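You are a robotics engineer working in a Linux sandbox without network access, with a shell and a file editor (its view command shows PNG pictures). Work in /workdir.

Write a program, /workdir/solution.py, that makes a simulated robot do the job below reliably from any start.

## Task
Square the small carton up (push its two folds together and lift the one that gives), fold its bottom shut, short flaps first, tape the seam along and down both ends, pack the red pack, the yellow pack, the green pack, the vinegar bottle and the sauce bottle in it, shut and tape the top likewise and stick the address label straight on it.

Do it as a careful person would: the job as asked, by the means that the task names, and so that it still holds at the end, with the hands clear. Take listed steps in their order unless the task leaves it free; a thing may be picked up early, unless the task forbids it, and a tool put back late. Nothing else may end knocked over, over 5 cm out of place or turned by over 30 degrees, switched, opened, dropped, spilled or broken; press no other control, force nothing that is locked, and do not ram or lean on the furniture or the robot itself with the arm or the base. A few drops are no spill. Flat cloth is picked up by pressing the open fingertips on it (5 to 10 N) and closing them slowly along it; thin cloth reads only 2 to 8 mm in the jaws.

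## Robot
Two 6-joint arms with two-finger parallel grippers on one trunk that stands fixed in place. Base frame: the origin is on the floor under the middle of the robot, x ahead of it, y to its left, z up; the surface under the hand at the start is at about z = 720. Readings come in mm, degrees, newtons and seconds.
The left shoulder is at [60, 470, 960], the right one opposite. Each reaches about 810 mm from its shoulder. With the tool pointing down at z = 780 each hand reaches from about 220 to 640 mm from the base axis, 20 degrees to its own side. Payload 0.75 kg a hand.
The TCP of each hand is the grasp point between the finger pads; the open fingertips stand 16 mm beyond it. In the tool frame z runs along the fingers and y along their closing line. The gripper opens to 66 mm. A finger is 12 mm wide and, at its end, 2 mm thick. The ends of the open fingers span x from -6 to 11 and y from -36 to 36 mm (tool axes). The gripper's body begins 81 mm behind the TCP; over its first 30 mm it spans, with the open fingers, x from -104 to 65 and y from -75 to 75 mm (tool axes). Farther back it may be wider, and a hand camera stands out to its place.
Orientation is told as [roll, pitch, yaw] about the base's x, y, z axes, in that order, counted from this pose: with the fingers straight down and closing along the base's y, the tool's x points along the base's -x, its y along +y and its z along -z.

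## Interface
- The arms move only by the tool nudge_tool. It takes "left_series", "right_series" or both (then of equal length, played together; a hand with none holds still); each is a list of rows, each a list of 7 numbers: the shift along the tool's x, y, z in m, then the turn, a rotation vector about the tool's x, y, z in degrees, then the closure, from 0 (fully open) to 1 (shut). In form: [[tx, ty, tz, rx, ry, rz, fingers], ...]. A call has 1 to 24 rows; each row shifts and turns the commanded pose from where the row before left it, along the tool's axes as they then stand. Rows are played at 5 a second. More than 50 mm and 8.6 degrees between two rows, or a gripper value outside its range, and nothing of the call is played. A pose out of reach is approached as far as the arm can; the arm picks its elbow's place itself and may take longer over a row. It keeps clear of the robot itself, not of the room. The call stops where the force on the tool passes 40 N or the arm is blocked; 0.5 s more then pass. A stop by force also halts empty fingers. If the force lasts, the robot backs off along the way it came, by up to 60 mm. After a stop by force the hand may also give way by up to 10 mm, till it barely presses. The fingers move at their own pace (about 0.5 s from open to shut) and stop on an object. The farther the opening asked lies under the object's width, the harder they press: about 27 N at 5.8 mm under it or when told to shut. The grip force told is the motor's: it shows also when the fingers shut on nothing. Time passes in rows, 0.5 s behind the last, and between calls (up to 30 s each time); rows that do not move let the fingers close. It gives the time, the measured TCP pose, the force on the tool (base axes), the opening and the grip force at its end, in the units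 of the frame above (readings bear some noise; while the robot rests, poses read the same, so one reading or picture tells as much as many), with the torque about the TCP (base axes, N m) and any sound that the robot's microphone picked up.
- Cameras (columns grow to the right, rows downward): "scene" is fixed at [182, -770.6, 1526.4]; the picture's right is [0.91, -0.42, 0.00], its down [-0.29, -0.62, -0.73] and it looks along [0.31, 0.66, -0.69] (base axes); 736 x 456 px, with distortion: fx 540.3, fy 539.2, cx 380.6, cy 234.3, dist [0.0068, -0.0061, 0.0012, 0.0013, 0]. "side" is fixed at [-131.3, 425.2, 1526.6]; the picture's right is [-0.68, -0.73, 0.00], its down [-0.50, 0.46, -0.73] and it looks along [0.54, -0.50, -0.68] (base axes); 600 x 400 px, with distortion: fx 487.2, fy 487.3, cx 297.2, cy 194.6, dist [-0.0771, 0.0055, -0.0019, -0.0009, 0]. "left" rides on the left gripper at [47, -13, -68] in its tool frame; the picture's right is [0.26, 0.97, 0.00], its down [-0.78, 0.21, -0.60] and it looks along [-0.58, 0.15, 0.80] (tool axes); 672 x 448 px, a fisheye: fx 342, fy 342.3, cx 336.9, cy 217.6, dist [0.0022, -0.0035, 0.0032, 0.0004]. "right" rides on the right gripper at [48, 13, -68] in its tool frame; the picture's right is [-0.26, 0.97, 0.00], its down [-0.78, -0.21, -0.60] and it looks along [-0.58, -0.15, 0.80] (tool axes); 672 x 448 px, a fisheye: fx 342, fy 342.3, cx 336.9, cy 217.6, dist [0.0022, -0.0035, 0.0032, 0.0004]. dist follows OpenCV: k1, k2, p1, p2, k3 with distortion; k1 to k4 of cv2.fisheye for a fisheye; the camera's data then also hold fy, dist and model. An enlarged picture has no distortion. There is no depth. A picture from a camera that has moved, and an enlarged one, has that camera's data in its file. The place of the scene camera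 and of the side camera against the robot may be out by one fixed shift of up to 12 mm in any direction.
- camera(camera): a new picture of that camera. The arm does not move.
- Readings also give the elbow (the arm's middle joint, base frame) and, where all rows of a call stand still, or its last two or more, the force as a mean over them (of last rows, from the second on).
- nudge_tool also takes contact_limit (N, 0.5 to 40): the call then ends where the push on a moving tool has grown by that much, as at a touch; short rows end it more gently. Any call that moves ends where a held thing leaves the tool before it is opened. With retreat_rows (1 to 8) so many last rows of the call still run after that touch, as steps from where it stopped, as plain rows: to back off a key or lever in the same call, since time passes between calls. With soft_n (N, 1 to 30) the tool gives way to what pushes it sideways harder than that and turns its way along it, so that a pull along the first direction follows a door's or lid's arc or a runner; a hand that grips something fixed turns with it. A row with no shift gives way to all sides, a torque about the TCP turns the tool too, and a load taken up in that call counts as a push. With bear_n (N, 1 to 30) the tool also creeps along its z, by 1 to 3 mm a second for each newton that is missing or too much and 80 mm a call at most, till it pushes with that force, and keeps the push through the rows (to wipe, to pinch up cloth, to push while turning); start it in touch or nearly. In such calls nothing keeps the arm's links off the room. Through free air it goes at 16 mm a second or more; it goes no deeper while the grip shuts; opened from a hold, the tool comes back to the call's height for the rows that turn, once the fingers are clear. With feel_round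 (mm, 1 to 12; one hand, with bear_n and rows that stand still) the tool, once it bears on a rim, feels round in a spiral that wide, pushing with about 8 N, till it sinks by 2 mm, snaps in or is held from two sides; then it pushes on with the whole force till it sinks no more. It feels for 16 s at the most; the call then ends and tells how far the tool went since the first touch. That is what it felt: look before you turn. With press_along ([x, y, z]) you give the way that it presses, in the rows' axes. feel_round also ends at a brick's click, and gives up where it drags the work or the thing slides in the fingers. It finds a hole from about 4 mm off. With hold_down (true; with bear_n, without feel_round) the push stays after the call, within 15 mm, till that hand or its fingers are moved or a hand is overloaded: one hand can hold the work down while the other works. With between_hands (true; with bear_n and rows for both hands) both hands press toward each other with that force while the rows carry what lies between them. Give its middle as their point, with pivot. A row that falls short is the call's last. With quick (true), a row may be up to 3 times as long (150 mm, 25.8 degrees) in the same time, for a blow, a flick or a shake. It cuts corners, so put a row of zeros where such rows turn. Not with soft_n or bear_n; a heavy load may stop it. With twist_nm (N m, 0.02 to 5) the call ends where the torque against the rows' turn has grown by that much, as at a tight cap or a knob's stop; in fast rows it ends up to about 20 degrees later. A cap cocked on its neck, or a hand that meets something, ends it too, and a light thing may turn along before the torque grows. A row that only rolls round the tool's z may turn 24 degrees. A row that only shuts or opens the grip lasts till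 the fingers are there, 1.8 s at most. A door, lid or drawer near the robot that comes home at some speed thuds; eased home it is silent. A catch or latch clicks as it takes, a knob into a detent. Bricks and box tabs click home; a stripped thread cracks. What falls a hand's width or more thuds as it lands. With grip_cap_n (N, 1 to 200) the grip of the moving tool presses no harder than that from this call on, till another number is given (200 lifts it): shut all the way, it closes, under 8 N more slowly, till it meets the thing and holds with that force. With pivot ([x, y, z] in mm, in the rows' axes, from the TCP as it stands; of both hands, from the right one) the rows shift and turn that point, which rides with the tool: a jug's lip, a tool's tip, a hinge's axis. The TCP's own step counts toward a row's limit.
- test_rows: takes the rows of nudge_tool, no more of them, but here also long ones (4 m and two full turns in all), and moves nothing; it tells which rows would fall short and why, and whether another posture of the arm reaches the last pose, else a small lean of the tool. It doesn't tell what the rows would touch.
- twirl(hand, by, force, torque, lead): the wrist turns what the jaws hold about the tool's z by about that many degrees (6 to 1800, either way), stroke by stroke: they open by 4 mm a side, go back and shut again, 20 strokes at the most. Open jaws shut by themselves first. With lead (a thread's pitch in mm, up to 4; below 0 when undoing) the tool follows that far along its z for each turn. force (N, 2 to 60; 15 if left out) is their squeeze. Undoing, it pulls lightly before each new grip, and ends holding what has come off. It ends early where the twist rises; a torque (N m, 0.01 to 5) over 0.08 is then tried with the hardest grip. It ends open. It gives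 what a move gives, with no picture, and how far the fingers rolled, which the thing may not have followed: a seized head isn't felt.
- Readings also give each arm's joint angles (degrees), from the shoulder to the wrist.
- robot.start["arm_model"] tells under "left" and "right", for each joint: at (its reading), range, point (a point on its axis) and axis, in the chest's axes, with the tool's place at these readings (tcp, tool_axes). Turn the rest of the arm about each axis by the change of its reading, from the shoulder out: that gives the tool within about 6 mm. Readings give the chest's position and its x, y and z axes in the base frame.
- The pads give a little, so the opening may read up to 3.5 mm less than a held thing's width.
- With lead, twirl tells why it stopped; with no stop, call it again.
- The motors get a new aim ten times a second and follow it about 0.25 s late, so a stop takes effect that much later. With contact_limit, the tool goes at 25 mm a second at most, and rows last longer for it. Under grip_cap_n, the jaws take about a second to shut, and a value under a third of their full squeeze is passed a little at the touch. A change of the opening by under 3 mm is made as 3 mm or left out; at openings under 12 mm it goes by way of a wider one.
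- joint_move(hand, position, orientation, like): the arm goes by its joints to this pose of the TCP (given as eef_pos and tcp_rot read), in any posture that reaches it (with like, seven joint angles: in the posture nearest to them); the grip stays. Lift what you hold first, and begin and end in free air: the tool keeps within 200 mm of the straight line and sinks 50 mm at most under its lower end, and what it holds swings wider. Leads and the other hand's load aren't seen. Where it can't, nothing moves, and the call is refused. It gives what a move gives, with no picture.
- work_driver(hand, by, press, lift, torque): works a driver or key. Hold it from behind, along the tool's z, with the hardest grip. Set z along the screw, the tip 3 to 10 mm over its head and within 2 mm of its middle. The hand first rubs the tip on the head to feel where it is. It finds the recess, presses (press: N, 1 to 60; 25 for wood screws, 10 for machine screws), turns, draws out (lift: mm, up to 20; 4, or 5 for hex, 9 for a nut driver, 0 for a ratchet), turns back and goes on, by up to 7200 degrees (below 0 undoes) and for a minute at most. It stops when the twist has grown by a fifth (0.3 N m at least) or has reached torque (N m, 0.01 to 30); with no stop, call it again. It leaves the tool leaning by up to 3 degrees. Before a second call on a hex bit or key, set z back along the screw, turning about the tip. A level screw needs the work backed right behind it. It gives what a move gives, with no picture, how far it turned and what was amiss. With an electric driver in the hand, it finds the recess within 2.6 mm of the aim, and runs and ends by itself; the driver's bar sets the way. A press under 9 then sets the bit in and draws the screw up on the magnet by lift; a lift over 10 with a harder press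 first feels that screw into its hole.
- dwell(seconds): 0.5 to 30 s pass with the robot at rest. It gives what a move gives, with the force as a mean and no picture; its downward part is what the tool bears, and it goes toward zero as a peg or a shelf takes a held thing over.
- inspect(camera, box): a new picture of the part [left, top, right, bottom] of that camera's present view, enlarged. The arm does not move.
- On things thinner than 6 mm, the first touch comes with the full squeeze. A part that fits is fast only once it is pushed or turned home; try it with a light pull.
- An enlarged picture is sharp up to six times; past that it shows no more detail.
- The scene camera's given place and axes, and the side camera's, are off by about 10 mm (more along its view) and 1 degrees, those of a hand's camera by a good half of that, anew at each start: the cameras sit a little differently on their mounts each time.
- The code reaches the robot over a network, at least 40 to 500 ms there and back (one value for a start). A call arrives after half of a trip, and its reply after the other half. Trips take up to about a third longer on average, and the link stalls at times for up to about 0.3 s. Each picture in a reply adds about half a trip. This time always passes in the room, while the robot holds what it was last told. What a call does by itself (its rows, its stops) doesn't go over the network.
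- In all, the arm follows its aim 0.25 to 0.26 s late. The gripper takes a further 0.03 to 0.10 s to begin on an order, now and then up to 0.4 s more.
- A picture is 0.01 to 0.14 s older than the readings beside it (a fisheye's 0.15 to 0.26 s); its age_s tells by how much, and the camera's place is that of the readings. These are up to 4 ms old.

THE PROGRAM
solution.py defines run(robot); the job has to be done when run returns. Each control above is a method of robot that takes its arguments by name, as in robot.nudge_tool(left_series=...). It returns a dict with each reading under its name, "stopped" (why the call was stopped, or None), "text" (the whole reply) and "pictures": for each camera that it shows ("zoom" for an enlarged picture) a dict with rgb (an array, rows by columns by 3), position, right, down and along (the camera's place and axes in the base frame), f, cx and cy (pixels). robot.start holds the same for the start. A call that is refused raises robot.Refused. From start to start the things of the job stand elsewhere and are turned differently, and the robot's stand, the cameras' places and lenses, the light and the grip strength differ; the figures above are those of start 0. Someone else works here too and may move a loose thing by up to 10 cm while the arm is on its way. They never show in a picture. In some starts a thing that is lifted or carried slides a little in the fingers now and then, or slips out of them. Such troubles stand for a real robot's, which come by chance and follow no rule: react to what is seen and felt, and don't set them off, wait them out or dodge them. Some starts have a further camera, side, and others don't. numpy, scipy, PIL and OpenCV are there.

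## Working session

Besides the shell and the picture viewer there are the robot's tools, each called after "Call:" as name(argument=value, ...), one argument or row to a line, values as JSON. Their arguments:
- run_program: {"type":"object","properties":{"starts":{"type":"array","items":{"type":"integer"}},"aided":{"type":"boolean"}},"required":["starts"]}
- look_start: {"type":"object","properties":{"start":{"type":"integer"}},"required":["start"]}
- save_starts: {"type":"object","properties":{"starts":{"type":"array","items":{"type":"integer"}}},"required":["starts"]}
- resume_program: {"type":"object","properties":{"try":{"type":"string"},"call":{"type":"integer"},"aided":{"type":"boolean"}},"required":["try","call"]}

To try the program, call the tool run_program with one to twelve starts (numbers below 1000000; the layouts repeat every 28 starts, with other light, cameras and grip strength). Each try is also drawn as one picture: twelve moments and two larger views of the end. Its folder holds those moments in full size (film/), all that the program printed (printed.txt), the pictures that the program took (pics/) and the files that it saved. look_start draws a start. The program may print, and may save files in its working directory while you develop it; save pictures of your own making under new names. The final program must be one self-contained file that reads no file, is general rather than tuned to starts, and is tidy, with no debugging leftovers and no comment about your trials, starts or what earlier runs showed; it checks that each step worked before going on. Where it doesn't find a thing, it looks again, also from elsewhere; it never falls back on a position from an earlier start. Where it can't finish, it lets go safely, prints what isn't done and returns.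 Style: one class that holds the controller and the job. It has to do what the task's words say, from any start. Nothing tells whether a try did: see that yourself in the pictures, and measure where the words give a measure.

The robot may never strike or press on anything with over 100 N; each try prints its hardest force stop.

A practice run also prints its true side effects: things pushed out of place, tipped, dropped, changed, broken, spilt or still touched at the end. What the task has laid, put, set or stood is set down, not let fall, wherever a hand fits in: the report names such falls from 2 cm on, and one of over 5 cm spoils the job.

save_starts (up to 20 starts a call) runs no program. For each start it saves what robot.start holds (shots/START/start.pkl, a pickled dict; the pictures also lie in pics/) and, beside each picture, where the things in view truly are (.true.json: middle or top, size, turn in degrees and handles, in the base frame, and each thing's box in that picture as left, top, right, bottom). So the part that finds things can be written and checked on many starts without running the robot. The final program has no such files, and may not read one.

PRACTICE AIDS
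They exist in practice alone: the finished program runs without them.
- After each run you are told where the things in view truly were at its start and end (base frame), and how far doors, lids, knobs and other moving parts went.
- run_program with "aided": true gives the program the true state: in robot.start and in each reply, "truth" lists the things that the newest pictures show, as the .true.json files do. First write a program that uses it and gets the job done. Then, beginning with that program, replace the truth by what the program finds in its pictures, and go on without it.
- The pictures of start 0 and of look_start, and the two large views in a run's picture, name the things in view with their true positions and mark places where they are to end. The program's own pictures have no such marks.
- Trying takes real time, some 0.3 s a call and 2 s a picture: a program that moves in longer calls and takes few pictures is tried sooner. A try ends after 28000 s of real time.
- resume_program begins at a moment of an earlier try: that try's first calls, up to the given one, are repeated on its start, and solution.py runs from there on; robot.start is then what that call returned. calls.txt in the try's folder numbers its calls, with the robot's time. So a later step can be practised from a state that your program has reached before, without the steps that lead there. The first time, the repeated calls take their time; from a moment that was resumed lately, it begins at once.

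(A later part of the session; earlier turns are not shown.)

```bash
cd /workdir; cat src/m_flaps.py src/m_tape.py src/m_pack.py
```

```text
    # ------------------------------------------------------------------ folding the flaps

    @staticmethod
    def flap_touch(hinge, inward, R, tip, angle, radius):
        """Tool pose that puts a fingertip on a flap folded by an angle, that fingertip, and the way it pushes."""
        radial, normal = sin(angle) * inward + cos(angle) * Z, cos(angle) * inward - sin(angle) * Z
        return touching(hinge + radius * radial - 2 * normal, R, tip), tip, normal

    def short_touch(self, hand, angle):
        s = SIDE[hand]
        R = axes(-Z + s * X * tan(25) - s * Y * tan(8), y=-X)
        return self.flap_touch(np.array([-110 * s, 0, 64]), s * X, R, (3, 18 * s, 16), angle, 56 - angle / 45)

    def long_touch(self, hand, angle, opening=36):
        s = SIDE[hand]
        R = axes(-Z - s * Y * tan(22) + s * X * tan(32), y=s * Y)
        return self.flap_touch(np.array([-18 * s, 75 * s, 68]), -s * Y, R, (3, opening / 2, 16), angle, 59 - angle / 13)

    @staticmethod
    def straddle(hand, roll):
        """A hand across a long flap's end: one finger lies on the short flap, the other rolls over the long one."""
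        across = sin(roll) * np.array([-sin(29), 0, cos(29)]) - cos(roll) * Y
        T = touching((75, -42, 63), axes((-cos(29), 0, -sin(29)), y=across), (3, -34, 16))
        return pose(R=rot(Z, 180 * (hand == 'left'))) @ T

    def flap_strokes(self, hand):
        """The poses that a hand goes through in folding the flaps, stroke by stroke."""
        return [[pose(50 * Z) @ self.short_touch(hand, -12)[0], *(self.short_touch(hand, a)[0] for a in (-12, 45, 98))],
                [pose(90 * Z) @ self.straddle(hand, 35), *(self.straddle(hand, roll) for roll in (35, 65, 95)),
                 self.straddle(hand, 62) @ pose(-80 * Z)],
                [pose(55 * Z) @ self.long_touch(hand, 8)[0], *(self.long_touch(hand, a)[0] for a in (8, 45, 90))]]

    def fold_short_flaps(self, box):
        """Both hands crease a short flap each."""
        self.settle({h: box @ self.short_touch(h, -12)[0] for h in HANDS}, tolerance=2)
        for angle in (-4, 4, 12, 20, 28, 36, 44, 52, 60, 75, 90, 97):
            touches = {h: self.short_touch(h, angle) for h in HANDS}
            force = np.interp(angle, [0, 15, 90], [0, 6, 4])
            self.move({h: box @ t[0] for h, t in touches.items()}, rows=3,
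                      push={h: (force * box[:3, :3] @ t[2], t[1]) for h, t in touches.items()})
        self.note('short', frame=box)
        self.move({h: box @ self.short_touch(h, 45)[0] for h in HANDS}, step=10, push=dict.fromkeys(HANDS, NO_PUSH))
        self.move({h: box @ pose(52 * Z) @ self.short_touch(h, -12)[0] for h in HANDS},
                  opening=dict.fromkeys(HANDS, OPENING), free=True)

    def start_long_flaps(self, box):
        """The hands hold the short flaps down from the ends and roll the long ones half over them."""
        self.come_down({h: pose(32 * Z) @ box @ self.straddle(h, 35) for h in HANDS}, 60, OPENING)
        self.move({h: box @ self.straddle(h, 35) for h in HANDS}, rows=7, push=dict.fromkeys(HANDS, (-13 * Z, TIP)))
        for roll in (50, 62, 72, 82, 89, 95):
            inward = np.interp(roll, [50, 85], [0, 3.5]) * box[:3, 1]
            self.move({h: box @ self.straddle(h, roll) for h in HANDS}, rows=4,
                      push={h: (-SIDE[h] * inward - 14 * Z, TIP) for h in HANDS})
            if roll>70: self.note(('roll',roll), frame=box)

    def leave_straddle(self, box, hand, roll):
        self.move({hand: box @ self.straddle(hand, roll)}, rows=5, push={hand: (-6 * Z, TIP)})
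        self.move({hand: pose(4 * Z) @ box @ self.straddle(hand, roll)}, rows=3, push={hand: NO_PUSH})
        self.move({hand: self.wanted(hand) @ pose(-80 * Z)}, step=10)
        self.shift({hand: 50 * Z}, free=True)

    def fold_long_flap(self, box, hand):
        """Folds a long flap flat and stays on it. The pad bears down along the flap, so that the box stays."""
        self.come_down({hand: box @ self.long_touch(hand, 8)[0]}, 55, 36)
        angle, extra = 14.0, 0.0
        for _ in range(20):
            angle = min(angle + 9, 90)
            T, tip, normal = self.long_touch(hand, angle)
            normal = box[:3, :3] @ normal
            force = np.interp(angle, [22, 48], [0, 8]) + extra
            down = min(0.6, tan(90 - angle)) * np.cross(SIDE[hand] * box[:3, 0], normal)
            self.move({hand: box @ T}, rows=3, push={hand: (force * (normal + down), tip)})
            at = place(inv(box) @ self.tool(hand), tip)
            reached = atan(75 - SIDE[hand] * at[1], at[2] - 68) + 2
            extra = np.clip(extra + 0.7 * self.shortfall(hand, normal) @ normal, -4, 7)
            self.note(('long', round(angle), round(reached), round(extra)), [hand], frame=box)
            if reached > 82:
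                break
            angle = min(angle, reached + 2)
        else:
            raise Trouble('a long flap does not fold')
        self.follow({hand: [box @ self.long_touch(hand, 90, width)[0] for width in (30, 24, 18, 12, 12)]},
                    opening={hand: [30, 24, 18, 12, 12]}, push={hand: (-17 * Z, TIP)})

    def fold_flaps(self):
        """Folds the upper flaps, short ones first, and creases them.

        A long flap jams on short ones that have sprung back, so these are held down till it lies over them.
        One hand always holds the box down while the other folds.
        """
        self.bring_to_station()
        box = self.hover('box', {h: pose(50 * Z) @ self.short_touch(h, -12)[0] for h in HANDS}, 36)
        self.fold_short_flaps(box)
        self.start_long_flaps(box)
        for hand in HANDS:
            self.leave_straddle(box, hand, 62)
            self.note('out', frame=box)
            self.fold_long_flap(box, hand)
            self.note('flat', frame=box)
        for angle, force in ((75, 5), (60, 1), (42, 0)):
            touches = {h: self.long_touch(h, angle, 12) for h in HANDS}
            self.move({h: box @ t[0] for h, t in touches.items()}, rows=4,
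                      push={h: (-force * Z, t[1]) for h, t in touches.items()})
            self.note(angle, frame=box)
        self.move({h: self.wanted(h) @ pose(-60 * Z) for h in HANDS}, free=True)
        self.note_flaps(87, 52)
        self.look_for('box', *HANDS)
        if self.flaps[self.upper_end()].min() < 35:
            raise Trouble('a flap has sprung back')

    @staticmethod
    def hold_touch(angle, u=-30):
        """The left hand with a fingertip on each long flap."""
        return touching((u, 0, 70 + 54 * cos(angle)), axes(-Z + X * tan(42), x=-X), (9, 0, 16))

    def shut_flaps(self):
        """The left hand presses both long flaps shut and stays on them. Returns the box's level frame."""
        box = self.hover('box', {'left': pose(52 * Z) @ self.hold_touch(42)}, OPENING)
        self.settle({'left': pose(12 * Z) @ box @ self.hold_touch(42)}, tolerance=2)
        for angle, force in ((50, 2), (58, 7), (66, 11), (75, 14), (85, 17), (90, 20)):
            self.move({'left': box @ self.hold_touch(angle)}, rows=3, push={'left': (-force * Z, TIP)},
                      opening={'left': min(OPENING, 150 - 108 * sin(angle))})
        self.note_flaps(90, 90)
        return box
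    # ------------------------------------------------------------------ taping

    @staticmethod
    def gun_grip(lean):
        """Tool pose in the gun's frame. The gun's weight turns it in the jaws till its tail rests on the hand."""
        return pose((-42, -17, 25), axes((sin(lean), 0, -cos(lean)), y=-Y))

    @staticmethod
    def gun_on_box(way):
        """Poses of the gun in the box's level frame along rows of the roller's way."""
        way = np.asarray(way, float)
        return touching(np.outer(way[:, 0], X) + np.outer(way[:, 1], Z), rot(Y, way[:, 2]) @ rot(X, 90), ROLLER)

    @staticmethod
    def side_hold():
        """The left hand on the far flap, clear of the gun."""
        inward = rot(Z, -58) @ X
        return touching((-15, 58, 70), axes(inward * tan(53) - Z, x=inward), END_TIP)

    def take_gun(self):
        """Picks the gun up with the right hand."""
        gun = self.hover('gun', {'right': pose(70 * Z) @ self.gun_grip(48)}, OPENING)
        self.settle({'right': gun @ self.gun_grip(48)})
        self.seize('right', 'gun', self.gun_grip(52), GUN_POINTS, (16, 28))
        self.load['right'] = (3.7, place(inv(self.gun_grip(52)), (30, -5, 29)))
        self.shift({'right': 40 * Z}, step=6)
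        self.shift({'right': 60 * Z}, step=15)

    def roll_tape(self, box, way, until=None):
        """Runs the roller along a part of its way, or till a sound comes, and returns what was heard.

        The left hand takes half of the thrust. Where the roller sinks in farther than planned, the way
        is shifted, so that the push stays the same.
        """
        grip, self.heard = self.taken['right'][2], ''
        roller = pose(place(inv(grip), ROLLER))
        for stop in way:
            force, gun = box[:3, :3] @ [stop[3], 0, stop[4]], box @ self.gun_on_box([stop])[0]
            inward = force / max(length(force), 5)
            self.sunk *= force.any()
            target = pose(self.sunk * inward + GUN_GIVE * (force @ gun[:3, 1]) * gun[:3, 1]) @ gun @ grip @ roller
            start = self.wanted('right') @ roller
            rows = max(3, int(gap(start, target)[0] / (7 if force.any() else 16)))
            self.follow({'right': between(start, target, rows) @ inv(roller), 'left': [self.wanted('left')] * rows},
                        push={'right': (force, roller[:3, 3]), 'left': (-20 * Z - force * [0.5, 0.5, 0], TIP)})
            if length(force) > 5:
                self.sunk = np.clip(self.sunk + 0.7 * (self.tool('right') @ roller - target)[:3, 3] @ inward, -12, 12)
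            self.gunnote((np.array(stop), round(self.sunk)), box, grip)
            if until and until in self.heard:
                break
        return self.heard

    def sight_gun(self):
        """The left hand's camera, which looks along the seam, shows how the gun has shifted in the jaws."""
        name, home, grip = self.taken['right']
        T, _, support = self.fit(name, self.photos('left'), self.tool('right') @ inv(grip), 0, (6, 1, 8, 1, 5, 0.5))
        print('   grip %.2f'%support,place(grip@inv(self.tool('right'))@T,ROLLER)-ROLLER,rotvec((grip@inv(self.tool('right'))@T)[:3,:3]))
        if support > 0.08:
            self.taken['right'] = (name, home, inv(T) @ self.tool('right'))

    def start_tape(self, box):
        """Presses the roller on the right end, under the seam, till the tape sticks there."""
        self.travel({'right': box @ self.gun_on_box(TAPE_WAY['show'])[0] @ self.taken['right'][2]})
        for _ in range(3):
            self.roll_tape(box, TAPE_WAY['show'][1:])
            self.sight_gun()
            if 'rip' in self.roll_tape(box, TAPE_WAY['stick'], until='rip'):
                return
            self.roll_tape(box, TAPE_WAY['stick'][:1])
        self.note_flaps(87, 52)
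        raise Trouble('the tape does not stick')

    def tape_seam(self):
        """Holds the long flaps shut and tapes up one end, along the seam and down the other end.

        The tape rips off its roll as long as it sticks, and snaps when the gun is tipped onto its blade.
        """
        self.bring_to_station()
        self.take_gun()
        box = self.shut_flaps()
        self.start_tape(box)
        first_end = self.roll_tape(box, TAPE_WAY['up'])
        seam = self.roll_tape(box, TAPE_WAY['along'])
        self.shift({'left': 8 * Z}, rows=4, push={'left': NO_PUSH})
        self.shift({'left': 30 * Z}, opening={'left': 16})
        self.travel({'left': pose(35 * Z) @ box @ self.side_hold()})
        self.move({'left': box @ self.side_hold()}, rows=5)
        self.move({'left': box @ self.side_hold()}, rows=3, push={'left': (-20 * Z, TIP)})
        seam += self.roll_tape(box, TAPE_WAY['on'])
        second_end = self.roll_tape(box, TAPE_WAY['down'])
        self.roll_tape(box, TAPE_WAY['cut'], until='snap')
        self.roll_tape(box, TAPE_WAY['off'])
        self.shift({'left': 8 * Z}, rows=4, push={'left': NO_PUSH})
        self.shift({'left': 50 * Z})
        self.rest('left')
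        for T in self.gun_on_box(TAPE_WAY['back']):
            self.move({'right': box @ T @ self.taken['right'][2]}, free=True)
        self.put_back('right')
        unbroken = all('rip' in heard and 'snap' not in heard for heard in (first_end, seam, second_end))
        if not (self.is_taped() and unbroken):
            self.note_flaps(87, 52)
            raise Trouble('the tape does not lie along the seam and down both ends')

    def is_taped(self):
        """Looks at the box from both ends, for tape on the seam and on the upper 35 mm of each end."""
        yaw = yaw_of(self.things['box'])
        views = self.look(self.things['box'][:3, 3] + 30 * Z, 340, {'left': yaw + 180, 'right': yaw}, 42)
        if len(views) < 2 or not self.find_box(views, (40, 40)):
            views += self.look_for('box', *HANDS)
        box, shares = self.frame('box'), []
        for way, normal in ((((-100, 0, 70), (100, 0, 70)), Z), (((-112, 0, 62), (-112, 0, 33)), -X),
                            (((112, 0, 62), (112, 0, 33)), X)):
            points = place(box, along([way], 4)[0])
            facing = [view for view in views if unit(view['pose'][:3, 3] - points[0]) @ box[:3, :3] @ normal > 0.15]
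            match = np.fmax.reduce(likeness(seen_at(facing, points), 'tape')) if facing else np.zeros(0)
            shares.append((np.sum(match > 0.15) + 0.1) / (np.sum(match >= 0) + 0.1))
            self.tapenote(facing, box, way)
        print('taped',np.array(shares))
        return min(shares) > 0.7
    # ------------------------------------------------------------------ packing

    def top_grip(self, name, lean, offset=0, side=1):
        """Tool pose in a thing's frame, with the fingertips on a pack's header or a bottle's cap."""
        height = self.shapes[name][0][2] + (1 if name in PACKS else 3)
        return pose((-offset, 0, height), axes(-Z - X * tan(lean), x=side * X))

    def grip_room(self, hand, name, places, grip, spare=0):
        """How well a hand fits in on a thing at these places, for each way round that it can be taken."""
        turns = pose(R=rot(Z, np.arange(0, 360, 180 if name in PACKS else 30)))
        tools = np.asarray(places)[..., None, :, :] @ turns @ grip
        farther = spare * unit(tools[..., :3, 3] - [60, 470 * SIDE[hand], 800])
        paths = np.stack([tools, pose(55 * Z + farther) @ tools], axis=-3)
        return ease(hand, paths, hand_points(36, 8), self.obstacles(name)), turns

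    def plan_relay(self, name, hand, taking):
        """How well a hand can bring a thing to where the right one can take it with a grip; its own grip; that place."""
        grips = [(self.grip_room(hand, name, self.things[name], grip, 8)[0].max(), lean, grip)
                 for lean in (0, 15, 30, 45) for side in (1, -1) for grip in [self.top_grip(name, lean, 0, side)]]
        grips, best = [grip for grip in grips if grip[0] > 0], (-np.inf,)
        if not grips:
            return best
        spots = np.array([level(x, y, TABLE, yaw) for x in range(230, 560, 20)
                          for y in (range(-80, 190, 20) if hand == 'left' else range(-400, 130, 25))
                          for yaw in (range(0, 180, 30) if name in PACKS else (0,))])
        size = np.array(self.shapes[name][0]) / 2
        feet = place(spots, block_points((-size[0], size[0]), (-size[1], size[1]), (8, 9), 18))
        free = np.minimum(distance(feet, self.obstacles(name, 'table')) - 8, self.inland(feet).min(1) - 12)
        spots, free = spots[free > 0], free[free > 0]
        free = np.minimum(free, self.grip_room('right', name, spots, taking, 14)[0].max(1))
        spots, free = spots[free > 0], free[free > 0]
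        for here, lean, grip in grips if len(spots) else ():
            there, turns = self.grip_room(hand, name, spots, grip, 8)
            score = np.minimum(np.minimum(there, free[:, None]), min(here, 24) - 0.1)
            score = score * (1 - lean / 200) + 0.02 * (np.minimum(there, 40) + free[:, None])
            spot, turn = np.unravel_index(score.argmax(), score.shape)
            if score.max() > best[0]:
                best = (score.max(), grip, spots[spot] @ turns[turn])
        return best

    def bring_in_reach(self, name, taking):
        """Sets a thing where the right hand can take it with a grip. From afar, that takes a turn by each hand."""
        for _ in range(3):
            if self.grip_room('right', name, self.things[name], taking)[0].max() > 4:
                return
            best = (0,)
            for hand, then, cost in (('left', taking, 0), ('right', taking, 0), ('left', self.top_grip(name, 45), 0.7)):
                if best[0] < 10:
                    score, *way = self.plan_relay(name, hand, then)
                    best = max(best, (score * (1 - cost), hand, *way), key=lambda relay: relay[0])
            if not best[0]:
                break
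            _, hand, grip, spot = best
            print(name, 'relay', hand, round(_), spot[:2, 3], round(yaw_of(spot)))
            self.pick(hand, name, grip)
            self.put(hand, spot, 40)
            if hand == 'left':
                self.rest(hand)
        raise Trouble(f'there is no room to hand the {name} over')

    def pick(self, hand, name, grip):
        """Takes a thing from above and lifts it."""
        room, turns = self.grip_room(hand, name, self.things[name], grip)
        self.things[name] = self.things[name] @ turns[room.argmax()]
        thing = self.hover(name, {hand: pose(47 * Z) @ grip}, 36)
        self.settle({hand: pose(22 * Z) @ thing @ grip}, tolerance=2)
        self.settle({hand: thing @ grip})
        size, middle = np.array(self.shapes[name])
        self.seize(hand, name, grip, block_points(*np.column_stack([middle - size / 2, middle + size / 2]), 24),
                   (1.5, 9) if name in PACKS else (16, 24))
        self.shift({hand: 24 * Z}, step=6)
        self.shift({hand: 20 * Z}, step=10)

    def pack(self, name):
        """Stands a thing in the box with the right hand."""
        u, w, tilt, lean, offset = STOWAGE[name]
        taking = self.top_grip(name, lean, offset)
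        self.bring_in_reach(name, taking)
        self.pick('right', name, taking)
        self.look_at_box('left')
        self.put('right', self.frame('box') @ pose((u, w, -64 + abs(tilt) / 3), rot(Y, tilt) @ rot(Z, -90)), 222)
        self.packed_check(name)
        del self.things[name]
        self.rest('right')

    def look_at_box(self, hand):
        views = self.look(self.things['box'][:3, 3] + 40 * Z, 340, {hand: 92 * SIDE[hand]}, 55)
        if not self.adopt('box', *self.fit('box', views, self.things['box'], 5)):
            self.look_for('box', hand)
        self.rest(hand)
```

```bash
cd /workdir; cat src/m_label.py src/m_job.py; cat src/e_models.py
```

```text
    # ------------------------------------------------------------------ the label

    @staticmethod
    def label_pinch(pitch, slant, side):
        """Tool pose, in the label's frame, that pinches its free end and bends it up by the pitch."""
        return pose((0, -19, 0), rot(X, -pitch)) @ touching((0, -23, 0), rot(Z, slant) @ axes(Y, x=side * X), TIP)

    def plan_label(self):
        """The tool's ways for peeling the label off and for rolling it onto the box, and its place there."""
        box, blocks, best = self.frame('box'), self.obstacles('label'), (-np.inf,)
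        label, points = self.things['label'], hand_points(32, 18)
        peel = pose([(0, 0, -9), (0, 0, 0), (0, -6, 16), (0, -18, 42), (0, -30, 70), (0, -36, 100)])
        roll = pose([(0, 76 - 76 * cos(a), 76 * sin(a) + 1.5 + 30 * (a > 50)) for a in (51, 50, 40, 30, 20, 10, 0)])
        for slant, side in itertools.product((0, -20, 20, -40, 40, -60, 60), (1, -1)):
            takes = [(label @ peel @ self.label_pinch(pitch, slant, side), bend, abs(pitch - 30) / 6)
                     for pitch in (25, 35, 45, 55, 65) for bend in (1, -1)]
            takes = [(np.concatenate([[way[0] @ pose(-35 * Z)], way]), *rest) for way, *rest in takes]
            places = [box @ pose((0, w, 70), rot(Z, yaw)) for w in (33, -33) for yaw in (90, -90)]
            lays = [(np.concatenate([way, [way[-1] @ pose(-35 * Z)]]), bend, abs(pitch - 32) / 3, at)
                    for at in places for pitch in (34, 42) for bend in (1, -1)
                    for way in [at @ roll @ self.label_pinch(pitch, slant, side)]]
            chosen = [max(((min(ease('right', way, points, blocks, bend), most) - most - cost, way, bend, *rest)
                           for way, bend, cost, *rest in options), key=lambda option: option[0])
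                      for options, most in ((takes, 18), (lays, 8))]
            score = chosen[0][0] + chosen[1][0] - abs(slant) / 10
            if score > best[0]:
                best = (score, chosen[0][1:], chosen[1][1:]); self.dbg=(slant,side,round(chosen[0][0]),round(chosen[1][0]))
        if best[0] < -32:
            raise Trouble('the label is out of reach')
        return best[1:]

    def stick_label(self):
        """Peels the label off, rolls it onto the box, and presses it down."""
        self.look_for('label', 'right')
        (take, bend), (lay, lay_bend, at) = self.plan_label()
        L=self.things['label']
        self.travel({'right': inverse('right', take[0], bend)}, opening={'right': 32})
        self.settle({'right': take[0]})
        self.confirm('label', 'right')
        take = self.things['label'] @ inv(L) @ take
        self.settle({'right': take[1]})
        self.move({'right': take[2]}, rows=3, opening={'right': [20, 8, 0]})
        self.move({'right': take[2]}, rows=3)
        self.lab('shut',L)
        for T in take[3:]:
            self.move({'right': T}, step=6)
        self.lab('off',L)
        del self.things['label']
        self.held['right'] = block_points((-60, 60), (-25, 25), (20, 115), 40)
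        self.travel({'right': inverse('right', lay[0], lay_bend)})
        self.held['right'] = np.zeros((0, 3))
        self.settle({'right': lay[0]})
        self.settle({'right': lay[1]})
        self.see('hover',at)
        for T in lay[2:-1]:
            self.move({'right': T}, rows=3)
            self.see('lay',at)
        box = self.frame('box')
        u, w, _ = place(inv(box) @ at, (0, 12, 0))
        hold = box @ pose(w * Y) @ self.hold_touch(90, u)
        self.come_down({'left': pose(8 * Z) @ hold}, 30, 40)
        self.move({'left': hold}, rows=4, push={'left': (-8 * Z, TIP)})
        self.see('held',at)
        self.drive({'right': [self.goal['right']] * 3}, opening={'right': 12})
        self.see('open',at)
        self.move({'right': lay[-1]}, step=5)
        self.see('out',at)
        self.draw_back('right')
        self.shift({'left': 30 * Z}, step=8, push={'left': NO_PUSH})
        self.rest('left')
        self.see('free',at)
        dabs = [box @ touching((u, w, 70), axes(-Z + Y * tan(10), x=-X), TIP) for u in (0, -19, -38, -50, 19, 38, 50)]
        self.come_down({'right': pose(25 * Z) @ dabs[0]}, 30, 50)
        for T in dabs:
            self.move({'right': pose(25 * Z) @ T}, free=True)
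            self.move({'right': T}, rows=4)
            self.move({'right': T}, rows=3, push={'right': (-10 * Z, TIP)})
            self.move({'right': pose(25 * Z) @ T}, rows=3, push={'right': NO_PUSH})
            self.lab('dab',at)
        self.see('done',at)
    # ------------------------------------------------------------------ the job

    def survey(self):
        """Looks over the table with both hand cameras, calibrates the arms from the pictures and finds the things."""
        views = []
        for postures in SURVEY:
            self.swing(dict(zip(HANDS, np.array(postures, float))))
            self.drive({h: [self.goal[h]] for h in HANDS})
            views += self.photos(*HANDS)
        if self.calibrate(views) < 200:
            raise Trouble('the cameras show too little to calibrate the arms')
        for view in views:
            view['image'] = past_fingers(view)
        self.find_all(views)

    def steps(self):
        """The parts of the job, and the things that each needs to look for anew if it has to be tried again."""
        return [('finding the things', self.survey, ()),
                ('squaring the carton up', self.square_up, ('flat carton', 'box')),
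                ('standing it bottom up', lambda: self.stand_box(-1), ('box',)),
                ('folding the bottom', self.fold_flaps, ('box',)),
                ('taping the bottom', self.tape_seam, ('box', 'gun')),
                ('turning the carton upright', lambda: self.stand_box(1), ('box',)),
                *((f'packing the {name}', lambda name=name: self.pack(name), ('box', name)) for name in STOWAGE),
                ('folding the top', self.fold_flaps, ('box',)),
                ('taping the top', self.tape_seam, ('box', 'gun')),
                ('sticking the label on', self.stick_label, ('box',)),
                ('drawing the hands clear', self.rest, ())]

    def attempt(self, title, step, needs):
        """Does a step; if it fails, lets go, looks again and tries anew. False if that is no use."""
        for again in range(4):
            try:
                for name in needs if again else ():
                    if name in self.things:
                        self.look_for(name, *LOOKERS.get(name, ['left']))
                step()
                return True
            except (Trouble, self.robot.Refused) as trouble:
                print(f'Trouble in {title}: {trouble}')
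                self.let_go()
        return False

    def work(self):
        steps = self.steps()
        while steps and self.attempt(*steps[0]):
            del steps[0]
        print('Not done: ' + ', '.join(title for title, _, _ in steps) if steps else 'The carton is packed and labelled.')


def cuboid(x, y, z):
    return np.array(list(itertools.product(x, y, z)), float)


def turned(x, y, *rings):
    """Corners of a round body with rings (radius, height) about an upright axis."""
    return np.array([(x + r * cos(a), y + r * sin(a), z) for r, z in rings for a in range(0, 360, 20)])


# Middle and spread of each colour, as log(red / green), log(green / blue) and log brightness.
COLOURS = {'card': ((0.19, 0.34, 4.9), (0.10, 0.13, 0.7)), 'red': ((0.82, 0.12, 4.7), (0.25, 0.16, 0.7)),
           'yellow': ((0.13, 1.0, 5.25), (0.13, 0.45, 0.45)), 'green': ((-0.5, 0.45, 4.6), (0.2, 0.2, 0.7)),
           'white': ((0, 0.02, 5.5), (0.08, 0.1, 0.5)), 'grey': ((0, 0.02, 5.1), (0.07, 0.1, 0.5)),
           'dark': ((-0.1, -0.05, 4.1), (0.12, 0.16, 0.5)), 'tape': ((0.42, 0.8, 4.7), (0.13, 0.3, 0.7)),
           'vinegar': ((0.6, 0.85, 4.3), (0.16, 0.3, 0.6)), 'sauce': ((1.0, 0.65, 4.3), (0.2, 0.3, 0.6))}
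# What each thing looks like: convex parts, each a colour and its corners in the thing's frame.
MODELS = {**{name: [(name.split()[0], cuboid((-35.2, 35.2), (-2.8, 2.8), (93, 112)))] for name in PACKS},
          **{name: [(cap, turned(0, 0, (10.3, 78), (10.3, 92))),
                    (name.split()[0], turned(0, 0, (15.6, 48), (15.6, 59), (10, 74)))]
             for name, cap in zip(BOTTLES, ('white', 'red'))},
          'tray': [('grey', cuboid((-100, 100), (-125, 125), (9, 14)))],
          'card': [('grey', cuboid((0, 70), (-215, 215), (0, 2)))],
          'flat carton': [('card', cuboid((-183, 183), (-143.5, 143.5), (6, 12)))],
          'label': [('white', cuboid((-38.2, 38.2), (-57.2, 57.2), (-0.3, 0.3))),
                    ('dark', cuboid((-58.7, 58.7), (-23, 83), (-73.5, -2)))],
          'gun': [('red', cuboid((-148, -21), (-27.2, -6.8), (15, 42.5))),
                  ('red', turned(40, 8, (35.8, 51), (35.8, 53))), ('tape', turned(40, 8, (54.4, 4.5), (54.4, 51))),
                  ('tape', turned(140.5, -49.5, (13.5, 4.5), (13.5, 51)))]}
# The height of each thing's frame over the table, the turns at which it is sought, the support that its outline needs,
# and what goes with it.
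STANDS_AT = {**dict.fromkeys(PACKS + BOTTLES, 6), 'label': 75}
YAWS = {**dict.fromkeys(PACKS + ('tray',), np.arange(0, 180, 5)), **dict.fromkeys(BOTTLES, [0]),
        **dict.fromkeys(('gun', 'label'), np.arange(-180, 180, 5)),
        'flat carton': np.arange(-140, -39, 3), 'card': np.arange(-24, 31, 3)}
ALIKE_AT = {**dict.fromkeys(PACKS + ('tray',), 180), **dict.fromkeys(BOTTLES, 1)}
LEAST_SUPPORT = {**dict.fromkeys(PACKS, 0.18), **dict.fromkeys(BOTTLES, 0.11), 'tray': 0.25, 'card': 0.12,
                 'flat carton': 0.26, 'label': 0.25, 'gun': 0.14, 'box': 0.1}
LOOKERS = {'flat carton': HANDS, 'box': HANDS, 'gun': ['right'], 'label': ['right']}
ATTACHED = {'label': ('feeder', (0, 28, -75)), 'card': ('card top', (0, 0, 0))}


def box_model(shear, flaps):
    """Walls and flaps of the box. `flaps` holds the folding angles at the top and at the bottom, short flaps first."""
    corners = np.array([(-110, 75, 0), (110, 75, 0), (110, -75, 0), (-110, -75, 0)], float)
    corners[:, :2] += np.outer([-1, -1, 1, 1], [75 * sin(shear), 75 - 75 * cos(shear)])
    parts = []
    for k, (a, b) in enumerate(corners[[(3, 0), (1, 2), (0, 1), (2, 3)], :]):
        wall, half, hinge = pose((a + b) / 2, axes(Z, x=b - a)), length(b - a) / 2, 64 if k < 2 else 68
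        parts.append(place(wall, cuboid((-half, half), (-1.5, 1.5), (-hinge, hinge))))
        for up, angles in zip((1, -1), flaps):
            flap = wall @ pose(up * hinge * Z, rot(X, up * angles[k]))
            parts.append(place(flap, cuboid((4 - half, half - 4), (-1.5, 1.5), (0, 75 * up))))
    return [('card', part) for part in parts]


def likeness(rgb, colour):
    """How well colours match a named one, from 0 to 1."""
    logs, (middle, spread) = np.log(rgb + np.float32(10)), np.array(COLOURS[colour], np.float32)
    shade = np.stack([logs[..., 0] - logs[..., 1], logs[..., 1] - logs[..., 2], logs.mean(-1)], axis=-1)
    return np.exp(-0.5 * (((shade - middle) / spread) ** 2).sum(-1))


def past_fingers(view):
    """A hand's picture with NaN where its own fingers are."""
    mask, points = np.zeros(view['rgb'].shape[:2], np.uint8), finger_points(view['opening'])
    for finger in np.split(points[np.argsort(points[:, 1])], 2):
        cv2.fillConvexPoly(mask, cv2.convexHull(pixels(view, place(view['tool'], finger)).astype(np.int32)), 1)
    return np.where(cv2.dilate(mask, np.ones((11, 11), np.uint8))[..., None], np.nan, view['rgb']).astype(np.float32)


def seen_at(views, points):
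    """The colour at which each picture shows points; NaN where it doesn't, or only from very low down."""
    colours = np.array([sample(view['image'], pixels(view, points)) for view in views])
    colours[np.array([unit(view['pose'][:3, 3] - points)[..., 2] < 0.45 for view in views])] = np.nan
    return colours


def vote(values):
    """Mean over the pictures that show a place; it counts for less where few do."""
    return np.nansum(values, axis=0) / (np.sum(~np.isnan(values), axis=0) + 0.3)


def candidates(views, model, height, middle, reach, yaws, count=4):
    """Level poses within a reach (x, y) of a place where a model's tops have their colours and their rims do not."""
    corners = np.concatenate([part for _, part in model])
    radius = length(corners[:, :2]).max()
    step = np.clip(radius / 40, 2, 4)
    rim, n = int(3 + radius / step / 8), int(radius / step * 1.13 + 5)
    x, y = (c + step * np.arange(-n - r // step, n + r // step + 1) for c, r in zip(middle, reach))
    scores = np.zeros((len(yaws), len(x), len(y)), np.float32)
    for colour, part in model:
        top = part[:, 2].max() - min(np.ptp(part[:, 2]) / 2, 3 if len(part) < 40 else 99)
        points = np.stack(np.meshgrid(x, y, [height + top], indexing='ij'), axis=-1)[:, :, 0]
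        match = vote(likeness(seen_at(views, points), colour)).astype(np.float32)
        for score, yaw in zip(scores, yaws):
            inside = np.zeros((2 * n + 1, 2 * n + 1), np.uint8)
            foot = (part @ rot(Z, yaw).T)[:, 1::-1] / step + n
            cv2.fillConvexPoly(inside, cv2.convexHull(foot.round().astype(np.int32)), 1)
            around = ndimage.binary_dilation(inside, iterations=rim) - inside.astype(float)
            score += cv2.filter2D(match, -1, inside / inside.sum() - around / around.sum())
    best, found = scores.max(0)[n:-n, n:-n], []
    for _ in range(count):
        i, j = np.unravel_index(best.argmax(), best.shape)
        found.append(level(x[i + n], y[j + n], height, yaws[scores[:, i + n, j + n].argmax()]))
        best[np.hypot(*np.ogrid[-i:best.shape[0] - i, -j:best.shape[1] - j]) * step < 20] = -1
    return np.array(found)


def outline(parts, eye):
    """Points in sight on the outlines of convex parts: for each its part, two corners and its share of the second."""
    hulls, rows, first = [ConvexHull(part) for part in parts], [], 0
    corners = np.concatenate(parts)
    spacing = np.clip(np.ptp(corners, axis=0).max() / 30, 3, 10)
    for k, hull in enumerate(hulls):
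        facing = hull.equations @ [*eye, 1] > 0
        for face, opposite in zip(*np.nonzero(facing[:, None] & ~facing[hull.neighbors])):
            a, b = first + np.delete(hull.simplices[face], opposite)
            n = round(length(corners[a] - corners[b]) / spacing + 0.2)
            rows += [(k, a, b, (i + 0.5) / n) for i in range(n)]
        first += len(hull.points)
    rows = np.array(rows).reshape(-1, 4)
    (part, a, b), share = rows[:, :3].T.astype(int), rows[:, 3:]
    rays = corners[a] + share * (corners[b] - corners[a]) - eye
    clear = np.ones(len(rays), bool)
    for hull in hulls:
        rate = rays @ hull.equations[:, :3].T + 1e-9
        cut = -(hull.equations @ [*eye, 1] + 0.5) / rate
        entry, leave = np.where(rate < 0, cut, 0).max(1), np.where(rate > 0, cut, 9).min(1)
        clear &= (entry > leave) | (entry > 1 - 3 / length(rays))
    return part[clear], a[clear], b[clear], share[clear]


def edge_evidence(view, model, changes, reach):
    """For points on a model's outline in a picture: how much each place across it looks like that outline, how far
    each of the changes to the corners moves it (pixels), and the pixels to the mm."""
    parts, eye = [part for _, part in model], view['pose'][:3, 3]
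    part, a, b, share = outline(parts, eye)
    if not len(part):
        return np.zeros((0, 4 * reach + 1)), np.zeros((0, len(changes))), np.zeros(0)
    corners = np.concatenate(parts)
    points = corners[a] + share * (corners[b] - corners[a])
    rgb, uv, normal = cross_sections(view, view['image'], points, unit(corners[b] - corners[a]), reach)
    flip = ((pixels(view, np.array([p.mean(0) for p in parts]))[part] - uv) * normal).sum(1) > 0
    rgb[flip], normal[flip] = rgb[flip, ::-1], -normal[flip]
    match = np.zeros(rgb.shape[:2])
    for k, (colour, _) in enumerate(model):
        match[part == k] = likeness(rgb[part == k], colour)
    slope = length(ndimage.gaussian_filter1d(rgb, 1.4, axis=1, order=1))
    inside, outside = (ndimage.shift(match, (0, k), order=0, mode='nearest') for k in (4, -4))
    evidence = np.nan_to_num(slope / (slope + 5) * (0.15 + 0.85 * inside) * (1 - 0.4 * outside))
    moved = points + changes[:, a] + share * (changes[:, b] - changes[:, a])
    effect = ((pixels(view, moved) - uv) * normal).sum(-1).T
    shown = ~np.isnan(slope[:, slope.shape[1] // 2])
    return evidence[shown], effect[shown], view['focal'][0] / length(points - eye)[shown]


def best_trial(evidence, effect):
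    """The change of the numbers that brings most of an outline onto its evidence, by random search."""
    chance, state, middle = np.random.default_rng(0), np.zeros(effect.shape[1]), evidence.shape[1] // 2
    for size in (1.2, 1.2, 1, 0.7, 0.5, 0.3, 0.2):
        moves = chance.normal(size=(900, len(state))) * (chance.random((900, len(state))) < 3 / len(state))
        trials = np.vstack([state, state + size * moves])
        spots = np.clip((2 * trials @ effect.T + middle + 0.5).astype(int), 0, 2 * middle)
        state = trials[(evidence[np.arange(len(evidence)), spots].mean(1) - 0.002 * (trials ** 2).sum(1)).argmax()]
    return state


def fit_outline(views, shape, spread):
    """Fits a model, shape(numbers), to pictures. The numbers lie about zero with the given spreads.

    Returns them, and how well the outline then stands out (0 to about 0.7).
    """
    def corners(numbers):
        return np.concatenate([part for _, part in shape(numbers)])

    steps = np.diag(spread)[np.flatnonzero(spread)]
    state = np.zeros(len(steps))
    for reach, width in ((48, 0), (14, 2), (8, 1.2), (6, 1), (6, 1)):
        now = state @ steps
        changes = np.array([corners(now + step / 20) for step in steps]) - corners(now)
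        evidence, effect, scale = (np.concatenate(v) for v in
                                   zip(*[edge_evidence(view, shape(now), changes, reach) for view in views]))
        if len(evidence) < 8:
            return now, 0.0
        if not width:
            broad = ndimage.maximum_filter1d(evidence, 3, axis=1)
            state = best_trial(ndimage.gaussian_filter1d(broad, 1 + 2 * scale.mean(), axis=1), 20 * effect)
            continue
        effect, width, step = 20 * effect, np.maximum(width * scale, 1.5), 0 * state
        miss, height = peaks(evidence * np.exp(-0.08 * (np.arange(-reach, reach + 0.1, 0.5) / width[:, None]) ** 2))
        for _ in range(4):
            weight = height ** 2 / (1 + ((miss - effect @ step) / width * 1.5) ** 2) / scale ** 2
            step = np.linalg.solve(effect.T * weight @ effect + np.eye(len(steps)), effect.T @ (weight * miss) - state)
        state = state + step
    return state @ steps, np.sum(height * np.exp(-0.5 * ((miss - effect @ step) / width) ** 2)) / (len(miss) + 15)


def best_views(views, points, count=5):
    """The pictures that show most of these points from near by."""
    shown = np.mean(~np.isnan(seen_at(views, points)[..., 0]), axis=1)
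    worth = shown / [length(view['pose'][:3, 3] - points.mean(0)) for view in views]
    return [views[k] for k in np.argsort(-worth)[:count]]


def likeliest(fits, favour_first):
    """The best supported of some fits, with an edge for the one that was expected."""
    return fits[np.argmax([fit[2] * (1.15 if favour_first and k == 0 else 1) for k, fit in enumerate(fits)])]


def near(A, B):
    distance, angle = gap(A, B)
    return distance < 14 and angle < 7
```

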